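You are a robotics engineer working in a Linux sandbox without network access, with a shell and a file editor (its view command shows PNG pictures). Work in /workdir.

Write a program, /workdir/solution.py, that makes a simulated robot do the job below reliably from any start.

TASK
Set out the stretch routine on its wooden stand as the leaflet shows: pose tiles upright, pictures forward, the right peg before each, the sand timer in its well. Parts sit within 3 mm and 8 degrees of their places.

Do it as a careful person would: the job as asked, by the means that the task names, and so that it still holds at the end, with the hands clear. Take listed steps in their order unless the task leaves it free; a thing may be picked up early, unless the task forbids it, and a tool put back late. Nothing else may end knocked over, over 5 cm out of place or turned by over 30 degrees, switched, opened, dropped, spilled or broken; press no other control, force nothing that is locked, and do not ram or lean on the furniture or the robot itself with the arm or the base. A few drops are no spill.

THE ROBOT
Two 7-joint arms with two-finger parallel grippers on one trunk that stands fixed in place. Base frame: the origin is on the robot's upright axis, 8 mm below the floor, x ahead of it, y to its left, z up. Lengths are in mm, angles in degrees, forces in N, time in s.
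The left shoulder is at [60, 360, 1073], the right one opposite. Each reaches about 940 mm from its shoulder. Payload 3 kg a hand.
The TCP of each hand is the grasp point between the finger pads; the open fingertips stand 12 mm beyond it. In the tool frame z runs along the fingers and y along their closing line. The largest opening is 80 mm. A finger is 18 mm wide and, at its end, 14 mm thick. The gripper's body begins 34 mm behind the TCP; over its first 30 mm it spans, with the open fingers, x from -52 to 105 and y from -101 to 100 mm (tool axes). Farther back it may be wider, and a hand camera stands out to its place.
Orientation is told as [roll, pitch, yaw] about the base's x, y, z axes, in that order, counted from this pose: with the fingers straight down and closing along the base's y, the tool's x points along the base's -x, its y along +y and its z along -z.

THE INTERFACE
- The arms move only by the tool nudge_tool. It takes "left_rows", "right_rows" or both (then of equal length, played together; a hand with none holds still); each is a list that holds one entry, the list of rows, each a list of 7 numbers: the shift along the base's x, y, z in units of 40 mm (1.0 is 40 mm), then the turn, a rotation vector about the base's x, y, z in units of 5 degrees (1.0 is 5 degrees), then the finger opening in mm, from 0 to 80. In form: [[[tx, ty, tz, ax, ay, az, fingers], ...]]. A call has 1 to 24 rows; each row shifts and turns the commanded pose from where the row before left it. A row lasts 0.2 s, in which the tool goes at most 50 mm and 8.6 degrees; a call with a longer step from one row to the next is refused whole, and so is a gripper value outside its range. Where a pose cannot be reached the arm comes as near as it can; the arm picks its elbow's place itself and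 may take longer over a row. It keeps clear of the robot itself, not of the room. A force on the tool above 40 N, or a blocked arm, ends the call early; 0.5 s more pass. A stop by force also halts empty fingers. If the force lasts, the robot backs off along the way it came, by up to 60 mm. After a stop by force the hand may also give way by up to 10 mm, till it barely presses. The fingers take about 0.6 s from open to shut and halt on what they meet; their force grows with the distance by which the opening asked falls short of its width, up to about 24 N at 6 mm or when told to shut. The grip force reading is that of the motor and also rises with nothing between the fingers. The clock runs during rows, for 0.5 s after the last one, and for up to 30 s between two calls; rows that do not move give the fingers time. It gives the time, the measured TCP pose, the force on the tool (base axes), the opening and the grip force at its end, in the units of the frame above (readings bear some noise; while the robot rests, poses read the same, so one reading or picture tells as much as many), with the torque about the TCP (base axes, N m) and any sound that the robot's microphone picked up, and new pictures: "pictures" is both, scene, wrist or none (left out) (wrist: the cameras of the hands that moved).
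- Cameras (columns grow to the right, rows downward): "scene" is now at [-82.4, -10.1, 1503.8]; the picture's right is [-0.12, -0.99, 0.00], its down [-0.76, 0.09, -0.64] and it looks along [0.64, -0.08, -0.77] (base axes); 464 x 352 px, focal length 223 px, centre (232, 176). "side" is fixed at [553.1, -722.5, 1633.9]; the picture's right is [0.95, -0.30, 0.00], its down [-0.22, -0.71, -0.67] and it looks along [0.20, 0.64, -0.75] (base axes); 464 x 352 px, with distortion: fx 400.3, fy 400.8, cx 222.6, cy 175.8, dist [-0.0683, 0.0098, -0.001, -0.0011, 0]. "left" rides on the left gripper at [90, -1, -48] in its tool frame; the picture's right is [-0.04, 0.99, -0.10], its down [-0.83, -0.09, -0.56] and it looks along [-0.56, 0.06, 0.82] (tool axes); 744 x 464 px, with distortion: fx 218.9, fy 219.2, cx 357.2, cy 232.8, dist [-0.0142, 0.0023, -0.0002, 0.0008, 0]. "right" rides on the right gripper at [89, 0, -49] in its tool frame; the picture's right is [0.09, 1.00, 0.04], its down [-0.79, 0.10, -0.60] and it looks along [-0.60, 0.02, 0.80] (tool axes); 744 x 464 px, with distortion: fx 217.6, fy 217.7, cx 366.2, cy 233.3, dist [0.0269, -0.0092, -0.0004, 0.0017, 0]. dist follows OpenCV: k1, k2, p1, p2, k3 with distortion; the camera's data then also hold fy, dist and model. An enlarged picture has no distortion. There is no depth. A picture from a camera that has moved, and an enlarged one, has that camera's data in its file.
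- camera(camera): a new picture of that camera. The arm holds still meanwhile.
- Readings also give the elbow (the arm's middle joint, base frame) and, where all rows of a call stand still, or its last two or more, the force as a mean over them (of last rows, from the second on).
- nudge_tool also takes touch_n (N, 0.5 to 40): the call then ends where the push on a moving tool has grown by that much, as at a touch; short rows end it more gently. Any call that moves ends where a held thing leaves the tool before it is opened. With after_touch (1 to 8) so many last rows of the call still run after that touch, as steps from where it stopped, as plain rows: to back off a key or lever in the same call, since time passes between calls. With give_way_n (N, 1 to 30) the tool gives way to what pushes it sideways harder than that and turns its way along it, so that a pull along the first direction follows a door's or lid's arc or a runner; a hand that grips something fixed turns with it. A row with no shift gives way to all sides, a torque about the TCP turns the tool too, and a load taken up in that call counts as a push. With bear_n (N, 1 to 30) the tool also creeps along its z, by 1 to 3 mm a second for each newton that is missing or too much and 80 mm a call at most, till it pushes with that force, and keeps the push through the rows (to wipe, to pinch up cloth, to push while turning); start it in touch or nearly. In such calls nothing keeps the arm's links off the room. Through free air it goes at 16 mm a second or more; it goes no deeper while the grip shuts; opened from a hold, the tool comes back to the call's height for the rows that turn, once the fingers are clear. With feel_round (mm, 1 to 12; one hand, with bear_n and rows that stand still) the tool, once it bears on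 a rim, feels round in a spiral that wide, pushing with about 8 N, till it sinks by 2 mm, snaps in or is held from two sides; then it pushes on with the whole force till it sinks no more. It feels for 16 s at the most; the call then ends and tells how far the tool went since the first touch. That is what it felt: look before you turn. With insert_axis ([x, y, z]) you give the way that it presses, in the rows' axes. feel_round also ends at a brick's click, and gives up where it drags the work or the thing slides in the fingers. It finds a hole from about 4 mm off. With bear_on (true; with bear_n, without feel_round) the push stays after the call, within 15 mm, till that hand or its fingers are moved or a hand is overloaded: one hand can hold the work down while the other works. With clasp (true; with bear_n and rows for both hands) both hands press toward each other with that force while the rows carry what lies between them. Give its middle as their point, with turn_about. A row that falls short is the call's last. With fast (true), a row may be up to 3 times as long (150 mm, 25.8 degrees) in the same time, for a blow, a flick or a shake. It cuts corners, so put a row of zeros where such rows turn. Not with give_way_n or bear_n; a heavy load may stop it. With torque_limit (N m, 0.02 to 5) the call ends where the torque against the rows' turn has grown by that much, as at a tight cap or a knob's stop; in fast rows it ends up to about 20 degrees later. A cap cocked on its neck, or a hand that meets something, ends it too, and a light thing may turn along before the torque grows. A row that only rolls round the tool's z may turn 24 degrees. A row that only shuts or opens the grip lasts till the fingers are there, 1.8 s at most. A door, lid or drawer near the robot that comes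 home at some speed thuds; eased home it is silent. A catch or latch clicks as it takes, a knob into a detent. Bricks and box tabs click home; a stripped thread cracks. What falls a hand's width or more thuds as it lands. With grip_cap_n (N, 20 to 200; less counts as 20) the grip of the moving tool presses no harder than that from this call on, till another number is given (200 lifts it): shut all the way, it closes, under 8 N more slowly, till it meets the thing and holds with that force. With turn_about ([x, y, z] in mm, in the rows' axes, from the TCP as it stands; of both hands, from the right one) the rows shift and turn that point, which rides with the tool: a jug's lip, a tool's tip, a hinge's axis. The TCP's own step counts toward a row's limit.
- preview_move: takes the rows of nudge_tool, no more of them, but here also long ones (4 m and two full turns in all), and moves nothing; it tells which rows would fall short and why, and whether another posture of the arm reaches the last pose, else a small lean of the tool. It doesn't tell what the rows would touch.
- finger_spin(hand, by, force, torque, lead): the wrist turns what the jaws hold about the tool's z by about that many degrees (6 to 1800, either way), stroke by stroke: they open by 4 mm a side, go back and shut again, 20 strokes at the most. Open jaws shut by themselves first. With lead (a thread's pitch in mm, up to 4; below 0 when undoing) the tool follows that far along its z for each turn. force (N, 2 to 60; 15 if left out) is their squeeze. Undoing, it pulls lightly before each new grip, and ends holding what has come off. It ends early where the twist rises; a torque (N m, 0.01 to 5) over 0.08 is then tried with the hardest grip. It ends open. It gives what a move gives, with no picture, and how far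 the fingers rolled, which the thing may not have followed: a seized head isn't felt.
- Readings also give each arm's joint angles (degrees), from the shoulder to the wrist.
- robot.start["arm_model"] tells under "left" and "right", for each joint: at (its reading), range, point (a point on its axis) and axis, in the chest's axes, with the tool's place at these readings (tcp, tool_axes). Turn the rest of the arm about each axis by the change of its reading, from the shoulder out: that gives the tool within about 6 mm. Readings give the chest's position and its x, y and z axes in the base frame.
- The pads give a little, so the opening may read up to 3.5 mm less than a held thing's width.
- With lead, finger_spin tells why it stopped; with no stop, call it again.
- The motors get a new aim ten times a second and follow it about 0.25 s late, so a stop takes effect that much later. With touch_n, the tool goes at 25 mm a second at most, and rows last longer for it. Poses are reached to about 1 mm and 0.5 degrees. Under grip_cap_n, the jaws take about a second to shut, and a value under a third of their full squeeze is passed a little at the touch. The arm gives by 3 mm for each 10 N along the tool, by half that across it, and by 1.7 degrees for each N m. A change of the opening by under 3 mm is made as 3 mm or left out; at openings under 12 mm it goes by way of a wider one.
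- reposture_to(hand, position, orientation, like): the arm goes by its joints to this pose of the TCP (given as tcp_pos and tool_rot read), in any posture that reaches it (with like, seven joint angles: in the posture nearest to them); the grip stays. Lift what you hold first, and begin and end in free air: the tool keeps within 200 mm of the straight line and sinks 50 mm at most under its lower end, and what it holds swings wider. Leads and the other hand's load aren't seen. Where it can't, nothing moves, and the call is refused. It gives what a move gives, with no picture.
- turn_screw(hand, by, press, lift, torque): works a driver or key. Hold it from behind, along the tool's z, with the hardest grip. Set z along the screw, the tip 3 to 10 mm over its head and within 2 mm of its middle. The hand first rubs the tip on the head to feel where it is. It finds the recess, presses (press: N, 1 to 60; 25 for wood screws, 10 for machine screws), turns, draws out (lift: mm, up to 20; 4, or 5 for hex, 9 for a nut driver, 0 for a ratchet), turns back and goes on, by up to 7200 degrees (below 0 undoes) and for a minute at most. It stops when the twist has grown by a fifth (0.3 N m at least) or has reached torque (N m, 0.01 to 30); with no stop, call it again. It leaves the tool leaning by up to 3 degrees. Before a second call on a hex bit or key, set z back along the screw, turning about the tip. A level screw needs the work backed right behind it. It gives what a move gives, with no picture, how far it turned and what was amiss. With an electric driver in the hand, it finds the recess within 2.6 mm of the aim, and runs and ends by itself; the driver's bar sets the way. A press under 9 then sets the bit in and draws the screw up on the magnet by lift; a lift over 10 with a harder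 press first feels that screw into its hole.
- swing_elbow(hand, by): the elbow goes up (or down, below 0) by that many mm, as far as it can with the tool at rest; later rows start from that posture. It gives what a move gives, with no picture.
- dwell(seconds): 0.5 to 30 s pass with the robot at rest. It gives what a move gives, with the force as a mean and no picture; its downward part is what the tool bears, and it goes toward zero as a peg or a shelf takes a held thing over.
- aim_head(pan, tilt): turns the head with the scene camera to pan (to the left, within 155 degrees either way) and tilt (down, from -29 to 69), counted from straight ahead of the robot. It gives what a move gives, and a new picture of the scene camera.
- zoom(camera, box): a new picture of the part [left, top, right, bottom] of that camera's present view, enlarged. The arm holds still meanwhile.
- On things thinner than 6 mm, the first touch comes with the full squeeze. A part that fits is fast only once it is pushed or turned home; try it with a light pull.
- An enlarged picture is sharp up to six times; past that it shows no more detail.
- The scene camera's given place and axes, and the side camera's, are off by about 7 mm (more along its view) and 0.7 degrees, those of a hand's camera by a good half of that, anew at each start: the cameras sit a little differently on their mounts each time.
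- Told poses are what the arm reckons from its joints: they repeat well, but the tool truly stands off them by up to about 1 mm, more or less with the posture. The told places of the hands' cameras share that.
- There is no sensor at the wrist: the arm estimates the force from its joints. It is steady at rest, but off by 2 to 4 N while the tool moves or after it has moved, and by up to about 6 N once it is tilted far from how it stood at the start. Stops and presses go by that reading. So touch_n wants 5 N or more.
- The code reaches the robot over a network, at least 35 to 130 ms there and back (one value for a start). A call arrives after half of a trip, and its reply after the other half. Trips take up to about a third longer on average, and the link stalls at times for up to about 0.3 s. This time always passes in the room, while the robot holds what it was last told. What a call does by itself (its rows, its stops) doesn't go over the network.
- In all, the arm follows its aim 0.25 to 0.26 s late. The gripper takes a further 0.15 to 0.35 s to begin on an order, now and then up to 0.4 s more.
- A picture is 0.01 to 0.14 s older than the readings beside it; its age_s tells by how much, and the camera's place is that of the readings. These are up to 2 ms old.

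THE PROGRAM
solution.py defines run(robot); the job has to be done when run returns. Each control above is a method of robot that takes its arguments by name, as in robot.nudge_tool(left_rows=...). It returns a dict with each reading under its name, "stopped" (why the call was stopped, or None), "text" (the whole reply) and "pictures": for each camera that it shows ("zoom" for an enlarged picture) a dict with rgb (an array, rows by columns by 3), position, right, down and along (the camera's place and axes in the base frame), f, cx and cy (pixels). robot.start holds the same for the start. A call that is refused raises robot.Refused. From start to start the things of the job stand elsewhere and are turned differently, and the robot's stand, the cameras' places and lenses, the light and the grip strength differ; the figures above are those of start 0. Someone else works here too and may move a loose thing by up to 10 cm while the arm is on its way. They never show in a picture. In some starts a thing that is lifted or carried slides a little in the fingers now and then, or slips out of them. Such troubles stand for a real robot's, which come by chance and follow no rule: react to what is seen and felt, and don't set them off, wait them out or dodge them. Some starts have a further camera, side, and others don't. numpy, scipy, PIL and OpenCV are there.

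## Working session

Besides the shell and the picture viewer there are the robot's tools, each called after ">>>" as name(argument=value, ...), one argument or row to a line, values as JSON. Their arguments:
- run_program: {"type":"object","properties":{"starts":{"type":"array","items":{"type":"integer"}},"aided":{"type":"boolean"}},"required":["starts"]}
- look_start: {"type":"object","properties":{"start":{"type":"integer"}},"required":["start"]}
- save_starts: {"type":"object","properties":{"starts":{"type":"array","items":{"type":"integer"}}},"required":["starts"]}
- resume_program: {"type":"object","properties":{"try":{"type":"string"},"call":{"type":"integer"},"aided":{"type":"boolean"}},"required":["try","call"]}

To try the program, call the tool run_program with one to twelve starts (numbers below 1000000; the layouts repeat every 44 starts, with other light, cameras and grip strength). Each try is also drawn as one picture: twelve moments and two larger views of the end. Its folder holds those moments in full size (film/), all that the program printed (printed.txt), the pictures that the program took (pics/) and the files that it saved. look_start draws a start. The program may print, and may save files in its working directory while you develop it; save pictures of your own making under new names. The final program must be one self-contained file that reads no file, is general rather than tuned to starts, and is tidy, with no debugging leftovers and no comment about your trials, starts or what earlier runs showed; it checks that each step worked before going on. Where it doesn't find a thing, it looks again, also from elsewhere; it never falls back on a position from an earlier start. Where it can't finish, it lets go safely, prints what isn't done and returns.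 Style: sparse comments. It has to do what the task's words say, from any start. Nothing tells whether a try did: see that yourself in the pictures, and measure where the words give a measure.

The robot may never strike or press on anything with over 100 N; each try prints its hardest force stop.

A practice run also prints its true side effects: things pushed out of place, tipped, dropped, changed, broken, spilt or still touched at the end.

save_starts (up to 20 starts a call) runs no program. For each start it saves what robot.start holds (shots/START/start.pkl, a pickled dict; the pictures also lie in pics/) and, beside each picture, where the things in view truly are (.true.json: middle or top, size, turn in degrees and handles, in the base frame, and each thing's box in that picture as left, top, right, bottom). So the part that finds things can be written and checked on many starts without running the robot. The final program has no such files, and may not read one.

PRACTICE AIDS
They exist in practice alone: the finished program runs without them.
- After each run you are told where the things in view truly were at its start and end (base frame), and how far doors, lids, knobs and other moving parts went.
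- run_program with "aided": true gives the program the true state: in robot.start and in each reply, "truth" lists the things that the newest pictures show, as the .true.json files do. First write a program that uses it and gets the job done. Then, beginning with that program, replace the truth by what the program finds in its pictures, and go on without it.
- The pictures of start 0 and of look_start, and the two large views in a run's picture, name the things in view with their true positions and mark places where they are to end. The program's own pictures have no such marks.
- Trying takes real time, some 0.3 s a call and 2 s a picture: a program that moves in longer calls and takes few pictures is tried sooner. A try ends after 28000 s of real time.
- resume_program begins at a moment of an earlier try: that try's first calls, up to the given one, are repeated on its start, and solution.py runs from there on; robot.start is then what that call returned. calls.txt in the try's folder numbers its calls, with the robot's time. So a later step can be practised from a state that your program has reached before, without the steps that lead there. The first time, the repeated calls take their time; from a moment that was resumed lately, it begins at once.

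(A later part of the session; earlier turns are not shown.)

```bash
cd /workdir && ls . src tmp runs && wc -l src/* && cat src/a_base.py src/b_parts.py
```

```text
.:
ba.py
ba2.py
build.py
data.py
dev.py
geo.py
mont.py
pics
probe_lib.py
runs
shots
solution.py
src
start0
tmp
truth.py

runs:
002_start1
003_start0
004_start0
005_start9
006_start9
007_start9
008_start0
008_start1
008_start2
008_start3
008_start4
008_start5
008_start6
008_start7
008_start8
008_start9
009_start4
009_start9

src:
a_base.py
b_parts.py
c_view.py
d_leaflet.py
d_see.py
dev_tail.py
e_scene.py
f_arm.py
g_plan.py
h_job.py

tmp:
a.png
b.png
ba.pkl
c.png
cal0.pkl
cal1.pkl
cal2.pkl
cal3.pkl
cal4.pkl
cal5.pkl
cal6.pkl
cal7.pkl
cal8.pkl
cal9.pkl
collect.py
o1
o2
t_box.py
t_cal.py
t_clut.py
t_col.py
t_dbg.py
t_dbg2.py
t_find.py
t_j.py
t_leaf.py
t_plan.py
t_reach.py
t_tim.py
   99 src/a_base.py
  116 src/b_parts.py
  184 src/c_view.py
   85 src/d_leaflet.py
  141 src/d_see.py
   39 src/dev_tail.py
  126 src/e_scene.py
  132 src/f_arm.py
  127 src/g_plan.py
  297 src/h_job.py
 1346 total
"""Sets out the stretch routine: pose tiles, breath pegs and sand timer on their stand.

Poses are 4 x 4 matrices in the base frame (mm, degrees). The frames of the stand and the mat
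have x away from the robot, y to its left and z = 0 on the mat. A part's frame has its origin
in the middle of its foot and z along it; a tile's picture faces its -x.
"""
import itertools
from dataclasses import dataclass, replace

import cv2
import numpy as np
from scipy.optimize import least_squares, linear_sum_assignment
from scipy.spatial import ConvexHull
from scipy.spatial.transform import Rotation

UP = np.array([0.0, 0.0, 1.0])
RANDOM = np.random.default_rng(0)


class Trouble(Exception):
    """A step did not work out."""


# ---------------------------------------------------------------- geometry

def pose(position=(0, 0, 0), turn=(0, 0, 0)):
    """One pose or many, from positions and rotation vectors."""
    position, turn = np.broadcast_arrays(np.asarray(position, float), np.asarray(turn, float))
    out = np.zeros(position.shape[:-1] + (4, 4))
    matrices = Rotation.from_rotvec(np.radians(turn).reshape(-1, 3)).as_matrix()
    out[..., :3, :3] = matrices.reshape(position.shape[:-1] + (3, 3))
    out[..., :3, 3] = position
    out[..., 3, 3] = 1
    return out


def level(x, y, z, yaw=0):
    x, y, z, yaw = np.broadcast_arrays(x, y, z, yaw)
    return pose(np.stack([x, y, z], -1), yaw[..., None] * UP)


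def inverse(frame):
    return np.linalg.inv(frame)


def apply(frame, points):
    points = np.asarray(points, frame.dtype)
    shift = frame[:, None, :3, 3] if frame.ndim == 3 else frame[:3, 3]
    return points @ np.swapaxes(frame[..., :3, :3], -1, -2) + shift


def shifted(frame, by):
    out = frame.copy()
    out[..., :3, 3] += by
    return out


def turn_of(frame):
    return Rotation.from_matrix(frame[..., :3, :3]).as_rotvec(degrees=True)


def yaw_of(frame):
    return np.degrees(np.arctan2(frame[..., 1, 0], frame[..., 0, 0]))


def norm(vectors):
    return np.sqrt(np.einsum('...i,...i', vectors, vectors))


def unit(vectors):
    return vectors / np.maximum(norm(vectors), 1e-9)[..., None]


def angle(a, b):
    return np.degrees(np.arccos(np.clip(np.sum(unit(a) * unit(b), -1), -1, 1)))


def grid(*axes):
    return np.stack(np.meshgrid(*axes, indexing='ij'), -1).reshape(-1, len(axes)).astype(float)


def box(x, y, z, frame=np.eye(4)):
    """A box from its spans in a frame, as its middle's pose and its half sizes."""
    spans = np.array([x, y, z], float)
    return frame @ pose(spans.mean(1)), np.ptp(spans, axis=1) / 2


def placed(boxes, frame):
    return [(frame @ middle, half) for middle, half in boxes]


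# ---------------------------------------------------------------- the kit's dimensions

COLUMNS = (145, 71, -3, -77)
SLOTS = np.array([(x, y, z) for x, z in ((102, 52), (38, 24)) for y in COLUMNS], float)
HOLES = SLOTS - (32, 0, 0)
WELL = np.array([22.0, -152.0, 24.0])
DIGITS = HOLES + [(-0.1, 18.9, 0), (0.2, 18.7, 0), (0.2, 18.3, 0), (0.05, 18.15, 0),
                  (0.5, 18.9, 0), (0.0, 19.25, 0), (1.8, 18.6, 0), (0.25, 18.5, 0)]


# ---------------------------------------------------------------- parts and hands as solids

# Ranges of hue, saturation and value, in pictures scaled so that the grey mat is (1, 1, 1).
COLOURS = {
    'pink': ((-38, -9), (0.42, 1), (0.7, 4)), 'orange': ((14, 30), (0.6, 1), (0.7, 4)),
    'yellow': ((37, 54), (0.66, 1), (0.7, 4)), 'green': ((88, 140), (0.33, 1), (0.4, 4)),
    'teal': ((153, 195), (0.35, 1), (0.4, 4)), 'blue': ((207, 240), (0.35, 1), (0.4, 4)),
    'purple': ((254, 312), (0.3, 1), (0.4, 4)), 'grey': ((-180, 180), (0, 0.2), (0.45, 1.15)),
    'red': ((-9, 12), (0.55, 1), (0.6, 4)), 'white': ((-180, 180), (0, 0.15), (1.25, 4)),
    'black': ((-180, 180), (0, 0.35), (0, 0.62)), 'steel': ((-180, 180), (0, 0.4), (0, 4)),
    'sand': ((-40, 8), (0.22, 0.7), (0.5, 4)), 'wood': ((20, 55), (0.17, 0.45), (1.05, 4))}
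SIDE_SHADE = np.float32((0.24, 0.3, 0.37))
TILE_COLOURS, PEG_COLOURS = list(COLOURS)[:8], list(COLOURS)[8:11]


def lathe(*profile):
    turns = np.radians(np.arange(0, 360, 20))
    return np.array([(r * np.cos(t), r * np.sin(t), z) for r, z in profile for t in turns])


def edge_points(corners, spacing):
    """Points on a convex solid's edges, each with its two faces' normals and the solid's middle."""
    hull = ConvexHull(corners)
    normals = hull.equations[:, :3]
    for face, neighbours in enumerate(hull.neighbors):
        for other in neighbours:
            if other > face and normals[face] @ normals[other] < 0.999:
                start, end = corners[np.intersect1d(hull.simplices[face], hull.simplices[other])]
                count = max(1, round(norm(end - start) / spacing))
                for share in (np.arange(count) + 0.5) / count:
                    yield start + share * (end - start), normals[face], normals[other], corners.mean(0)


class Kind:
    """A shape, as convex solids from the foot up, with the ways that it can rest on a top."""

    def __init__(self, name, solids, spacing, spins=1, lying=()):
        self.name, self.rests = name, [pose(), *lying]
        self.spins = level(0, 0, 0, np.arange(spins) * 360 / spins)
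        self.corners = np.concatenate(solids)
        self.boxes = [box(*zip(solid.min(0), solid.max(0))) for solid in solids]
        self.heart, self.half = self.boxes[-1][0][:3, 3], self.boxes[-1][1]
        edges = [list(edge_points(solid, spacing)) for solid in solids]
        self.edges = np.concatenate(edges).astype(np.float32).transpose(1, 0, 2)
        self.lower = np.arange(self.edges.shape[1])[::-1] >= len(edges[-1])


TILE = Kind('tile', [grid((-4, 4), (-26, 26), (0, 72))], spacing=5,
            lying=[pose((-36, 0, 4), (0, 90, 0)), pose((36, 0, 4), (0, -90, 0)),
                   pose((0, 36, 26), (90, 0, 0))])
PEG = Kind('peg', [lathe((3, 0), (4, 1), (4, 14)), lathe((7, 14), (7, 32), (5, 34))],
           spacing=2.5, spins=24, lying=[pose((-24, 0, 7), (0, 90, 0)), pose((0, 0, 34), (180, 0, 0))])
TIMER = Kind('sand timer', [lathe((12.5, 0), (12.5, 20)), lathe((12.5, 60), (12.5, 79), (11.5, 80))],
             spacing=4, spins=24, lying=[pose((-70, 0, 12.5), (0, 90, 0))])
SAND = grid((-2, 2), (-2, 2), (24, 27, 30))
STAND = Kind('stand', [grid((-10, 54), (-185, 185), (0, 24)), grid((54, 118), (-185, 185), (0, 52))],
             spacing=20)
RACK = Kind('rack', [grid((-110, 110), (-35, 35), (0, 12))], spacing=8)
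STRIP = Kind('strip', [grid((-13, 13), (-164.5, 164.5), (0, 17.5))], spacing=6)
MAT = Kind('mat', [grid((-320, 400), (-700, 700), (-60, -4)), grid((-125, 125), (-300, 300), (-40, 0))],
           spacing=100)
# Beside and behind the mat stand other things, which the hands keep away from.
OTHER_THINGS = [box((-10, 400), (315, 700), (0, 73)), box((20, 400), (-700, -310), (0, 62)),
                box((235, 500), (-700, 700), (0, 400))]


@dataclass(eq=False)
class Part:
    kind: Kind
    colour: str
    pose: np.ndarray = None
    figure: np.ndarray = None

    def __str__(self):
        return f'{self.colour} {self.kind.name}'


def finger_boxes(opening):
    boxes = []
    for turn in (0, 180):
        pad = level(0, 0, 0, turn) @ pose((0, opening / 2, 0))
        boxes += [box((-9, 9), (0, 14), (-7, 12), pad),
                  box((-10, 10), (-7, 7), (-38, 0), pad @ pose((0, 8, 0), (24, 0, 0)))]
    return boxes


PALM_BOXES = [box((-21, 21), (-104, 104), (-56, -34)), box((-31, 31), (-104, 104), (-100, -56)),
              box((-53, -21), (-22, 22), (-76, -36)), box((-55, 55), (-55, 55), (-230, -100))]
CAMERA_BOXES = [box((76, 116), (-17, 17), (-78, -36)), box((21, 76), (-12, 12), (-90, -52))]


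def gaps(frames, boxes, obstacles, within):
    """For boxes riding on each of the frames, the gaps to obstacles that are less than within.

    Gives the index of each gap's frame, and the gap by the separating axis test.
    """
    fixed = np.float32([middle for middle, _ in obstacles]).reshape(-1, 4, 4)
    fixed_half = np.float32([half for _, half in obstacles]).reshape(-1, 3)
    fixed_extent = np.einsum('oij,oj->oi', abs(fixed[:, :3, :3]), fixed_half)
    indices, widths = [], []
    for middle, half in boxes:
        moving, half = (frames @ middle).astype(np.float32), half.astype(np.float32)
        apart = fixed[:, :3, 3] - moving[:, None, :3, 3]
        extent = abs(moving[:, :3, :3]) @ half + within
        index, other = np.nonzero((abs(apart) < extent[:, None] + fixed_extent).all(-1))
        a, b = (frame[:, :3, :3].transpose(0, 2, 1) for frame in (moving[index], fixed[other]))
        crossed = np.cross(a[:, :, None], b[:, None]).reshape(-1, 9, 3)
        axes = np.concatenate([a, b, unit(crossed + np.float32(1e-5))], 1)
        spans = np.concatenate([a * half[:, None], b * fixed_half[other, :, None]], 1)
        width = (abs(axes @ apart[index, other, :, None])[..., 0]
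                 - abs(axes @ spans.transpose(0, 2, 1)).sum(-1)).max(-1)
        indices.append(index[width < within])
        widths.append(width[width < within])
    return np.concatenate(indices), np.concatenate(widths)
```

```bash
cd /workdir && cat src/f_arm.py src/g_plan.py
```

```text
# ---------------------------------------------------------------- the arms

TOOL_DOWN = np.diag([-1.0, 1.0, -1.0, 1.0])
UPPER_ARM, FOREARM, WRIST_OFFSET, TOOL_LENGTH = 326.5, 392.5, 88, 207


def swing_of(tools):
    """The rotation vector that leans the fingers from straight down to where they point."""
    along = tools[..., :3, 2]
    return unit(np.cross(-UP, along)) * angle(-UP, along)[..., None]


def across(vectors, axes):
    return unit(vectors - axes * np.sum(vectors * axes, -1, keepdims=True))


class Arm:
    def __init__(self, robot, name):
        self.robot, self.name, self.camera = robot, name, Camera(robot, name)
        self.side = 1 if name == 'left' else -1
        self.shoulder = np.add(robot.start['chest position'],
                               robot.start['arm_model'][name]['point'][0])
        self.rest = level(400, 500 * self.side, 1100, -90 * self.side) @ TOOL_DOWN
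        self.read(robot.start)
        self.aim, self.opening = self.pose, 80.0
        self.part = self.held = None

    def read(self, reply):
        turn = Rotation.from_euler('xyz', reply[self.name + '_tool_rot'], degrees=True)
        self.pose = pose(reply[self.name + '_tcp_pos'], turn.as_rotvec(degrees=True)) @ TOOL_DOWN
        self.width = reply[self.name + '_width']
        self.force = np.array(reply[self.name + '_force'])

    def twist_of(self, tools):
        """The turn about the fingers, counted the way that this wrist can wind."""
        yaw = yaw_of(pose(turn=-swing_of(tools)) @ tools @ TOOL_DOWN)
        return self.side * ((self.side * yaw + 255) % 360 - 255)

    def to_wrist(self, tools):
        along = tools[..., :3, 2]
        flange = tools[..., :3, 3] - TOOL_LENGTH * along - self.shoulder
        return flange - WRIST_OFFSET * across(flange, along)

    def spare_reach(self, tools):
        return UPPER_ARM + FOREARM - norm(self.to_wrist(tools))

    def strain(self, tools):
        """How awkward each of the poses is with the elbow up; infinite where it is out of reach."""
        spare = np.minimum(self.spare_reach(tools), self.spare_reach(shifted(tools, 50 * UP)))
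        span, way = norm(self.to_wrist(tools))[:, None], unit(self.to_wrist(tools))
        dip = np.arccos(((FOREARM ** 2 + span ** 2 - UPPER_ARM ** 2) / (2 * FOREARM * span)).clip(-1, 1))
        forearm = way * np.cos(dip) - across(UP, way) * np.sin(dip)
        local = np.einsum('ni,nij->nj', forearm, tools[:, :3, :3])
        roll = angle(across(tools[:, :3, 2], forearm), across(-UP, forearm))
        bend = angle(local, UP)
        wound = (self.side * np.degrees(np.arctan2(local[:, 1], -local[:, 0])) + 135) % 360 - 180
        possible = ((spare > 4) & (abs(wound) < 150) & (tools[:, 2, 2] < -0.1)
                    & (abs(self.side * self.twist_of(tools) + 75) < 165))
        strain = ((1 - spare / 25).clip(0) ** 2 + (1 - bend / 20).clip(0)
                  + (roll / 100 - 1).clip(0) * 2 + (abs(wound) / 135 - 1).clip(0) * 5
                  + 0.05 * (1 - tools[:, 0, 0]))
        return np.where(possible, strain, np.inf)

    def between(self, start, end, step=40):
        """Poses a row apart that lead from start to end, slower at both ends."""
        first, last = (np.r_[tool[:3, 3], swing_of(tool), self.twist_of(tool)]
                       for tool in (start, end))
        change = last - first
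        rows = max(norm(change[:3]) / step, (norm(change[3:6]) + abs(change[6])) / 8, 1)
        shares = np.cumsum([0.4] + [1] * int(np.ceil(rows - 0.8)) + [0.4])
        values = first + change * (shares / shares[-1])[:, None]
        return list(pose(values[:, :3], values[:, 3:6]) @ level(0, 0, 0, values[:, 6]) @ TOOL_DOWN)

    def path(self, stops, step=40):
        tools = []
        for start, end in zip((self.aim, *stops), stops):
            if abs(end - start).max() > 1e-3:
                tools += self.between(start, end, step) + [end]
        return tools or [self.aim]

    def rows(self, tools):
        rows = [[*((b[:3, 3] - a[:3, 3]) / 40).tolist(), *(turn_of(b @ inverse(a)) / 5).tolist(),
                 float(self.opening)] for a, b in zip([self.aim] + tools, tools)]
        return {self.name + '_rows': [rows]}

    def reaches(self, *stops):
        tools = []
        for start, end in zip((self.aim, *stops), stops):
            way = self.between(start, end)
            tools += way[::-int(np.ceil(len(way) / (24 // len(stops))))][::-1]
        return 'fall short' not in self.robot.preview_move(**self.rows(tools))['text']

    def play(self, tools, **options):
        """Goes through the poses, one a row; tells why it stopped early, or None."""
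        for first in range(0, len(tools), 24):
            batch = tools[first:first + 24]
            reply = self.robot.nudge_tool(**self.rows(batch), **options)
            self.read(reply)
            self.aim = self.pose if reply['stopped'] else batch[-1]
            if reply['stopped']:
                return reply['stopped']
        return None

    def go(self, *stops, step=40):
        """Goes through free air by way of the stops."""
        for _ in range(2):
            stopped = self.play(self.path(stops, step))
            off = inverse(self.aim) @ self.pose
            miss = max(norm(off[:3, 3]), 1.5 * norm(turn_of(off)))
            if miss < 1 and not stopped:
                # Each arrival scatters a little, so the reckoned aim follows the readings slowly.
                self.aim = self.aim @ pose(0.3 * off[:3, 3], 0.3 * turn_of(off))
                return
            self.aim, stops = self.pose, stops[-1:]
            if stopped or miss > 8:
                raise Trouble(f'the {self.name} arm did not get there: {stopped or "out of reach"}')

    def feel(self, target, force):
        """Goes slowly to the target or till it pushes with the force; tells how far is left."""
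        stopped = self.play(self.path([target], step=4), touch_n=force)
        return norm(target[:3, 3] - self.pose[:3, 3]) if stopped else 0

    def set_fingers(self, opening):
        self.opening = float(np.clip(opening, 0, 80))
        self.play([self.aim] * 2)

    def look(self):
        view = self.camera.look()
        view.hand = placed(finger_boxes(self.width) + PALM_BOXES[:2], self.pose)
        return view


# ---------------------------------------------------------------- choosing grips and stopovers

FINGER_PLAY = 11


class Grips:
    """The ways to hold a kind of part: the tool's pose on it, the width and a cost for each.

    A family of grips has a frame midway between the pads, with y along their closing line, and
    the hand leans about that line. Where the part is thinner than the fingers are wide, a
    shallow grip lets them take it off the top that it lies on.
    """

    def __init__(self, *families):
        grips = []
        for frame, width, radius, leans, cost in families:
            for lean in leans:
                corner = 9 * (abs(np.cos(np.radians(lean))) + abs(np.sin(np.radians(lean))))
                ease = cost + min(((lean - 28) / 55) ** 2, 0.7)
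                depths = [(0, ease)] if abs(lean) <= 90 else []
                if abs(lean) >= 40:
                    depths.append((-np.sign(lean) * max(corner + 1.2 - radius, 0), ease + 0.4))
                grips += [(frame @ pose((back, 0, 0), (0, -lean, 0)) @ level(0, 0, 3, 180) @ TOOL_DOWN,
                           width, price) for back, price in depths]
        self.poses, self.widths, self.costs = (np.array(column) for column in zip(*grips))


def both_ways(*leans):
    return sorted({*leans, *np.negative(leans)})


GRIPS = {
    TILE: Grips(*[(level(0, 0, 0, yaw) @ frame, *rest) for yaw in (0, 180) for frame, *rest in (
        (pose((0, 0, 60)), 52, 4, both_ways(0, 10, 20, 30, 40, 48, 60, 75), 0),
        (pose((0, 0, 38)), 52, 4, both_ways(60, 75, 90, 110, 130), 0.3),
        (pose((0, 0, 60), (0, 0, 90)), 8, 26, both_ways(0, 30, 60, 90), 1.5),
        (pose((0, 16, 56), (0, 0, 90)), 8, 26, (0, -30, -50, -70, -90), 1.7),
        (pose((0, 0, 36), (90, 0, 0)), 72, 4, both_ways(60, 90, 120), 1.5))]),
    PEG: Grips((pose((0, 0, 29)), 14, 7, both_ways(0, 10, 20, 30, 38, 45, 55, 65, 75, 90), 0),
               (pose((0, 0, 24)), 14, 7, both_ways(90, 110, 130), 0.2),
               (pose((0, 0, 17), (90, 0, 0)), 34, 7, both_ways(60, 90, 120), 1.5)),
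    TIMER: Grips((pose((0, 0, 70)), 25, 12.5, both_ways(0, 15, 30, 45, 60, 75, 90, 120), 0))}


@dataclass
class Move:
    cost: float
    part: Part
    goal: Seat
    arm: Arm
    tool: np.ndarray
    width: float
    seat: Seat
    onward: dict


class Planner:
    """Finds the cheapest chain of grips and stopovers that brings a part to its goal."""

    def __init__(self, scene, arms):
        self.scene, self.arms = scene, arms
        self.mishaps = []

    def hand_costs(self, part, tools, widths):
        """What it costs each arm to have its hand at each of the poses, fingers open."""
        costs = np.full((len(self.arms), len(tools)), np.inf)
        down = tools[:, 2, 2] < 0
        if down.any():
            costs[:, down] = [arm.strain(tools[down]) for arm in self.arms]
        obstacles = self.scene.obstacles(part)
        for width in np.unique(widths):
            fingers = finger_boxes(min(width + FINGER_PLAY, 80))
            for boxes, least, room in ((fingers, 0.5, 2.5), (PALM_BOXES + CAMERA_BOXES, 2, 9)):
                chosen = np.nonzero((widths == width) & np.isfinite(costs).any(0))[0]
                index, gap = gaps(tools[chosen], boxes, obstacles, room)
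                crowding = np.where(gap < least, np.inf, (1 - gap / room) ** 2)
                costs[:, chosen] += np.bincount(index, crowding, len(chosen))
        for arm, tool, price in self.mishaps:
            alike = ((norm(tools[:, :3, 3] - tool[:3, 3]) < 15)
                     & (abs(tools - tool)[:, :3, :3].max((1, 2)) < 0.22))
            costs[self.arms.index(arm), alike] += price
        return costs

    def grip_costs(self, part, at):
        """The costs by arm, spin and grip of holding the part at a pose, and the tool's poses."""
        grips = GRIPS[part.kind]
        tools = at @ part.kind.spins[:, None] @ grips.poses
        costs = self.hand_costs(part, tools.reshape(-1, 4, 4), np.tile(grips.widths, len(tools)))
        return costs.reshape((-1,) + tools.shape[:2]), tools

    def onward(self, part, goal, stopovers):
        """For each seat, what the rest of the way costs, and the costs of each arm's grips there."""
        seats = [goal] + [seat for seat in stopovers if seat != goal]
        there = np.array([self.grip_costs(part, seat.pose)[0].min(1) for seat in seats])
        tolls = np.array([0.1 if seat.depth else 1.2 for seat in seats])
        rest = np.r_[0, np.full(len(seats) - 1, np.inf)]
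        for _ in range(4):
            leaving = (there + rest[:, None, None]).min(0) + GRIPS[part.kind].costs + 1
            rest[1:] = ((there + leaving).min((1, 2)) + tolls)[1:]
        return dict(zip(seats, rest)), there + rest[:, None, None]

    def plan(self, part, goal):
        if not self.scene.is_free(goal, part):
            return None
        grips = GRIPS[part.kind]
        taking, tools = self.grip_costs(part, part.pose)
        for stopovers in ([], self.scene.stopovers(part)):
            onward, leaving = self.onward(part, goal, stopovers)
            costs = taking + leaving.min(0)[:, None] + grips.costs + 1
            if costs.min() < 2.3 or np.isinf(taking).all() or np.isinf(leaving).all():
                break
        arm, spin, grip = np.unravel_index(costs.argmin(), costs.shape)
        if np.isinf(costs.min()):
            return None
        return Move(costs.min(), part, goal, self.arms[arm], tools[spin, grip], grips.widths[grip],
                    list(onward)[leaving[:, arm, grip].argmin()], onward)

    def put(self, arm, part, held, width, onward):
        """The best seat for a part as it is held: the cost, the seat and the part's spin on it."""
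        seats, spins = list(onward), part.kind.spins
        tools = np.array([seat.pose @ spins @ inverse(held) for seat in seats]).reshape(-1, 4, 4)
        costs = self.hand_costs(part, tools, np.full(len(tools), width))[self.arms.index(arm)]
        costs = costs.reshape(len(seats), -1) + np.array(list(onward.values()))[:, None]
        seat, spin = np.unravel_index(costs.argmin(), costs.shape)
        return costs.min(), seats[seat], spins[spin]
```

```bash
cd /workdir && cat src/h_job.py src/dev_tail.py
```

```text
# ---------------------------------------------------------------- the job

# Where the left hand takes pictures from (the right one mirrored): x, y, z, lean and twist.
CALIBRATION_POSTS = [(50, 0, 140, 15, 0), (0, 70, 140, 25, -90), (-20, 0, 140, 10, -180),
                     (30, 0, 135, 50, -180)]
SURVEY_POSTS = [(110, 140, 150, 30, -180), (-40, 60, 150, 30, -180), (-140, 190, 150, 30, -180)]
SEATED = (2.5, 6)


class Job:
    def __init__(self, robot):
        self.robot = robot
        self.arms = [Arm(robot, name) for name in ('left', 'right')]
        self.head = Camera(robot, 'scene')
        self.scene = self.planner = None
        self.goals = {}

    # Moving about

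    def way(self, arm, start, end, held=None, part=None):
        """Stops that lead up from start, across above everything in between, and down to end."""
        boxes = finger_boxes(max(arm.opening, arm.width)) + PALM_BOXES + CAMERA_BOXES
        boxes += placed(part.kind.boxes, held) if part else []
        obstacles = self.scene.obstacles(part) if self.scene else []
        for height in max(start[2, 3], end[2, 3]) + np.arange(0, 200, 8):
            first, last = (shifted(tool, (height - tool[2, 3]) * UP) for tool in (start, end))
            if not len(gaps(np.array([first] + arm.between(first, last, 15)), boxes, obstacles, 10)[0]):
                break
        return first, last, end

    def travel(self, arm, target):
        arm.go(*self.way(arm, arm.aim, target, arm.held, arm.part))

    def park(self, but=None):
        for arm in self.arms:
            if arm is not but and abs(arm.aim - arm.rest).max() > 3:
                self.travel(arm, arm.rest)

    def look_from(self, arm, frame, post):
        x, y, z, lean, twist = post
        tool = frame @ pose((x, y * arm.side, z), (0, -lean, 0)) @ level(0, 0, 0, twist * arm.side)
        while arm.spare_reach(tool @ TOOL_DOWN) < 25:
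            tool = shifted(tool, 5 * across(arm.shoulder - tool[:3, 3], UP))
        self.park(but=arm)
        self.travel(arm, tool @ TOOL_DOWN)
        return arm.look()

    # Looking things over

    def find_stand_by_head(self):
        for pan, tilt in ((0, 40), (0, 50), (18, 40), (-18, 40)):
            wide = View(self.robot.aim_head(pan=pan, tilt=tilt)['pictures']['scene'], self.head)
            middle = np.array([750, 10 * pan, 810])
            view = self.head.zoom(wide, middle + grid((-150, 300), (-400, 400), [20]))
            stand = find_stand(view, (*middle, 0), (180, 220, 25, 12))
            if stand is not None:
                return stand
        raise Trouble('the stand is not to be seen')

    def head_views(self, frame):
        self.park()
        wide = self.head.look()
        return [self.head.zoom(wide, apply(frame, grid((-160, 150), (-10 * side, 340 * side), (0, 70))))
                for side in (1, -1)]

    def calibrate_cameras(self):
        self.park()
        stand = self.find_stand_by_head()
        views = self.head_views(stand)
        sightings = [(view, find_digits(view, stand, [])) for view in views]
        for arm, post in itertools.product(self.arms, CALIBRATION_POSTS):
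            views.append(self.look_from(arm, stand, post))
            seen = find_stand(views[-1], (*stand[:3, 3], yaw_of(stand)), (45, 36, 25, 3))
            if seen is not None:
                sightings.append((views[-1], find_digits(views[-1], seen, [])))
        cameras = [self.head] + [arm.camera for arm in self.arms]
        stand = calibrate(sightings, [camera.mount for camera in cameras], stand)
        bare = apply(stand, grid((-60, -50, -40), np.arange(-130, 150, 10), [0]))
        for camera in cameras:
            camera.grey = np.median(np.concatenate(
                [sample(view.rgb, view.project(bare[view.sees(bare, placed(STAND.boxes, stand))]))
                 for view in views if view.camera is camera]), axis=0)
        note('calibrated', stand, {c.name: (c.mount, c.grey) for c in cameras}, [len(d) for _, d in sightings])
        self.scene = Scene(stand)
        self.planner = Planner(self.scene, self.arms)

    def leaflet_views(self):
        mat = self.scene.mat.pose
        self.park()
        for spread in (270, 420):
            yield self.head.zoom(self.head.look(), apply(mat, grid((250, 450), (-spread, spread), (0, 280))))
        for arm in self.arms:
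            yield self.look_from(arm, mat, (0, 0, 170, 25, 0))

    def read_routine(self):
        for view in self.leaflet_views():
            routine = read_leaflet(view, apply(self.scene.mat.pose, (350, 0, 130)))
            if routine:
                tiles = [Part(TILE, colour, figure=figure) for colour, figure, _ in routine]
                pegs, timer = [Part(PEG, colour) for _, _, colour in routine], [Part(TIMER, 'white')]
                self.scene.parts = tiles + timer + pegs
                self.goals = {seat: part.colour for parts in (tiles, pegs, timer)
                              for seat, part in zip(self.scene.sockets[parts[0].kind], parts)}
                return
        raise Trouble('the leaflet cannot be read')

    def survey(self, scatter=0):
        """Takes pictures from all round and finds everything in them anew."""
        scene = self.scene
        views = [self.look_from(arm, scene.mat.pose, post + scatter * RANDOM.uniform(-1, 1, 5) * (1, 1, 0, 0, 0))
                 for arm in sorted(self.arms, key=lambda arm: -arm.aim[0, 3]) for post in SURVEY_POSTS]
        views += self.head_views(scene.mat.pose)
        sightings = [(view, find_digits(view, scene.stand.pose, scene.others(), 25)) for view in views]
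        scene.move(scene.stand, calibrate(sightings, [], scene.stand.pose))
        scene.find(views)
        for fixture in scene.racks + [scene.strip]:
            fixture.pose = refine(fixture, fixture.pose, views, scene.solids(fixture), ON_A_TOP)
        note('survey', [(str(p), p.pose) for p in scene.parts + scene.fixtures])

    def is_there(self, part, at, view):
        """False only where the view shows enough of the place to tell that the part is not there."""
        near = pose(grid(*[(0, -1.5, 1.5)] * 2, [0])) @ at
        hits, counts = evidence(part, near, [view], self.scene.solids(part))
        note('there', str(part), hits.max(), counts[0])
        return hits.max() >= 0.35 * (counts[0] - 5)

    # Taking and putting

    def take(self, move):
        arm, part = move.arm, move.part
        grip = inverse(part.pose) @ move.tool
        top = apply(part.pose, part.kind.corners)[:, 2].max()
        rise = across(UP, move.tool[:3, 1]) * (top + 27 - move.tool[2, 3])
        _, seat, spin = self.planner.put(arm, part, inverse(grip), move.width, move.onward)
        self.park(but=arm)
        arm.opening = min(move.width + FINGER_PLAY, 80)
        stops = [shifted(move.tool, rise), move.tool, seat.pose @ spin @ grip]
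        if not arm.reaches(*stops):
            self.planner.mishaps.append((arm, stops[2 if arm.reaches(*stops[:2]) else 1], np.inf))
            note('unreachable')
            return False
        self.travel(arm, stops[0])
        view = arm.look()
        if not self.is_there(part, part.pose, view):
            raise Trouble(f'the {part} is not where it was')
        for other in self.scene.parts: other is part or other.pose is None or self.is_there(other, other.pose, view)  # dev
        turnable = part.kind is TILE or abs(part.pose[2, 2]) < 0.9
        part.pose = refine(part, part.pose, [view], self.scene.solids(part),
                           (2, 2, 0.2, 0.2, 0.2, 3 if turnable else 0.01))
        note('seen', str(part), part.pose)
        tool = part.pose @ grip
        arm.go(shifted(tool, rise - 8 * unit(rise)))
        short = arm.feel(tool, 8)
        if short > 3:
            arm.go(shifted(arm.aim, rise))
            raise Trouble(f'the hand met something on its way to the {part}')
        if short:
            arm.go(shifted(arm.pose, UP))
        arm.set_fingers(move.width - 10)
        note('gripped', str(part), short, arm.width, arm.force)
        if not -4 < arm.width - move.width < 2:
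            arm.set_fingers(move.width + FINGER_PLAY)
            arm.go(shifted(arm.aim, rise), step=8)
            raise Trouble(f'the fingers did not get hold of the {part}')
        arm.part, arm.held = part, inverse(arm.pose) @ part.pose
        arm.held[1, 3] -= apply(arm.held, grip[:3, 3])[1]
        part.pose = None
        arm.go(shifted(arm.aim, 22 * UP), step=7)
        return True

    def check_hold(self, arm, view):
        """Measures how the part sits between the fingers."""
        part, blockers = arm.part, self.scene.solids()
        if part.kind is PEG:
            view = arm.camera.zoom(view, apply(arm.pose @ arm.held, grid((-16, 16), (-16, 16), (-8, 42))))
        slides = grid(np.arange(-6, 7, 1.5), [0], np.arange(-9, 13, 1.5), [0], np.arange(-32, 33, 2), [0])
        poses = arm.pose @ pose(slides[:, :3], slides[:, 3:]) @ arm.held
        size = norm(slides * (1, 1, 1, 0.5, 0.5, 0.5))
        scores = rating(part, poses, [view], blockers, slack=1) - 0.03 * np.sqrt(size)
        seen = refine(part, poses[scores.argmax()], [view], blockers, (1.5, 0.5, 1.5, 0.7, 2, 0.7),
                      axes=arm.pose, reach=1.5)
        note('hold', str(part), seen, arm.pose @ arm.held, scores.max(), slides[scores.argmax()])
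        arm.held = inverse(arm.pose) @ seen

    def check_seat(self, seat, view, load):
        """Measures where the seat's fixture stands, by the same picture as the part in the hand."""
        scene, fixture = self.scene, seat.fixture
        blockers = scene.solids(fixture) + load
        if fixture is scene.stand:
            digits = find_digits(view, fixture.pose, blockers)
            note('digits', list(digits))
            if len(digits) >= 2:
                scene.move(fixture, fit_stand(view, digits, fixture.pose, (2, 2, 0.7, 0.5)))
        elif seat.depth:
            scene.move(fixture, refine(fixture, fixture.pose, [view], blockers, ON_A_TOP))
        note('seat', str(fixture), fixture.pose)

    def line_up(self, arm, seat, spin):
        """Brings the part to just above its seat; gives the tool's pose that seats it."""
        rise = (seat.depth + 6) * UP
        for _ in range(4):
            view = arm.look()
            self.check_hold(arm, view)
            self.check_seat(seat, view, placed(arm.part.kind.boxes, arm.pose @ arm.held))
            tool = seat.pose @ spin @ inverse(arm.held)
            off = inverse(arm.pose) @ shifted(tool, rise)
            height = max(arm.pose[2, 3] - tool[2, 3], rise[2])
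            arm.go(shifted(tool, height * UP), shifted(tool, rise), step=15)
            if norm(off[:3, 3]) < 3 and norm(turn_of(off)) < 3:
                break
        return tool

    def put(self, move):
        arm, part, onward = move.arm, move.part, move.onward
        for _ in range(8):
            cost, seat, spin = self.planner.put(arm, part, arm.held, move.width, onward)
            if np.isfinite(cost):
                above = shifted(seat.pose @ spin @ inverse(arm.held), (seat.depth + 14) * UP)
                arm.go(*self.way(arm, arm.aim, above, arm.held, part)[:2])
                tool = self.line_up(arm, seat, spin)
                short = arm.feel(tool, 12 if seat.depth else 7)
                self.check_hold(arm, arm.look())
                misfit = seat.misfit(arm.pose @ arm.held)
                note('put', str(part), short, misfit, arm.force)
                if short < 3 and (misfit < (4, 8)).all():
                    return self.let_go(arm, move.width, seat.pose @ spin)
                arm.go(shifted(arm.aim, (seat.depth + 8 - short) * UP), step=7)
                self.planner.mishaps.append((arm, tool, 0.7))
            onward = self.planner.onward(part, move.goal, self.scene.stopovers(part))[0]
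        raise Trouble(f'the {part} does not go into its place')

    def let_go(self, arm, width, at):
        arm.set_fingers(width + FINGER_PLAY)
        arm.part.pose, arm.part, arm.held = at, None, None
        arm.go(shifted(arm.aim, 30 * UP), step=10)

    # The whole

    def holder(self, goal):
        """The part that sits rightly in a goal, if any."""
        for part in self.scene.parts:
            if (part.kind is goal.kind and part.colour == self.goals[goal] and part.pose is not None
                    and (goal.misfit(part.pose) < SEATED).all()):
                return part
        return None

    def next_move(self):
        holders = {goal: self.holder(goal) for goal in self.goals}
        loose = [part for part in self.scene.parts
                 if part.pose is not None and part not in holders.values()]
        best = None
        for goal, colour in self.goals.items():
            for part in loose:
                if not holders[goal] and part.kind is goal.kind and part.colour == colour:
                    move = self.planner.plan(part, goal)
                    if move and (not best or move.cost < best.cost):
                        best = move
            if best and best.cost < 6.5:
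                break
        return best

    def set_out(self):
        self.calibrate_cameras()
        self.read_routine()
        idle = 0
        for _ in range(25):
            self.survey(scatter=20 * idle)
            if all(self.holder(goal) for goal in self.goals) or idle == 3:
                return
            idle += 1
            while move := self.next_move():
                idle = 0
                note('move', str(move.part), move.cost, move.arm.name, move.width, move.tool, str(move.seat.fixture), move.seat.pose)
                try:
                    if self.take(move):
                        self.put(move)
                except Trouble as trouble:
                    print(trouble)
                    note('trouble', str(trouble))
                    self.planner.mishaps.append((move.arm, move.tool, 0.5))
                    if move.arm.part and move.arm.width > move.width - 4:
                        raise
                    move.arm.part = move.arm.held = None
                    break


def run(robot):
    job = Job(robot)
    try:
        job.set_out()
    except (Trouble, robot.Refused) as trouble:
        print(trouble)
    for goal, colour in job.goals.items():
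        if not job.holder(goal):
            print(f'not done: the {colour} {goal.kind.name} is not in its place')


NOTES = []
def note(*a):
    import copy
    NOTES.append((len(LOG) - 1,) + copy.deepcopy(a))
_run = run
def run(robot):
    import pickle, time, traceback
    log = []
    def slim(r):
        d = {k: v for k, v in r.items() if k not in ('pictures',)}
        d['pictures'] = {c: {k: v for k, v in p.items() if k != 'rgb'} for c, p in (r.get('pictures') or {}).items()}
        return d
    class Rec:
        Refused = robot.Refused
        start = robot.start
        def __getattr__(self, name):
            def call(**kw):
                t = time.time()
                if len(log) > 1500: raise RuntimeError('too many calls')
                try:
                    r = getattr(robot, name)(**kw)
                except robot.Refused as e:
                    log.append((name, kw, {'refused': str(e)}, 0)); print('REFUSED', name, e); raise
                log.append((name, kw, slim(r), time.time() - t))
                return r
            return call
    log.append(('start', {}, slim(robot.start), 0))
    globals()['LOG'] = log
    t0 = time.time()
    try:
        _run(Rec())
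    except Exception:
        print('CRASH', traceback.format_exc())
    finally:
        pickle.dump(log, open('log.pkl', 'wb'))
        if 'NOTES' in globals(): pickle.dump(NOTES, open('notes.pkl', 'wb'))
        print('real', round(time.time() - t0), 'in calls', round(sum(l[3] for l in log)), 'cpu', round(time.process_time()))
```

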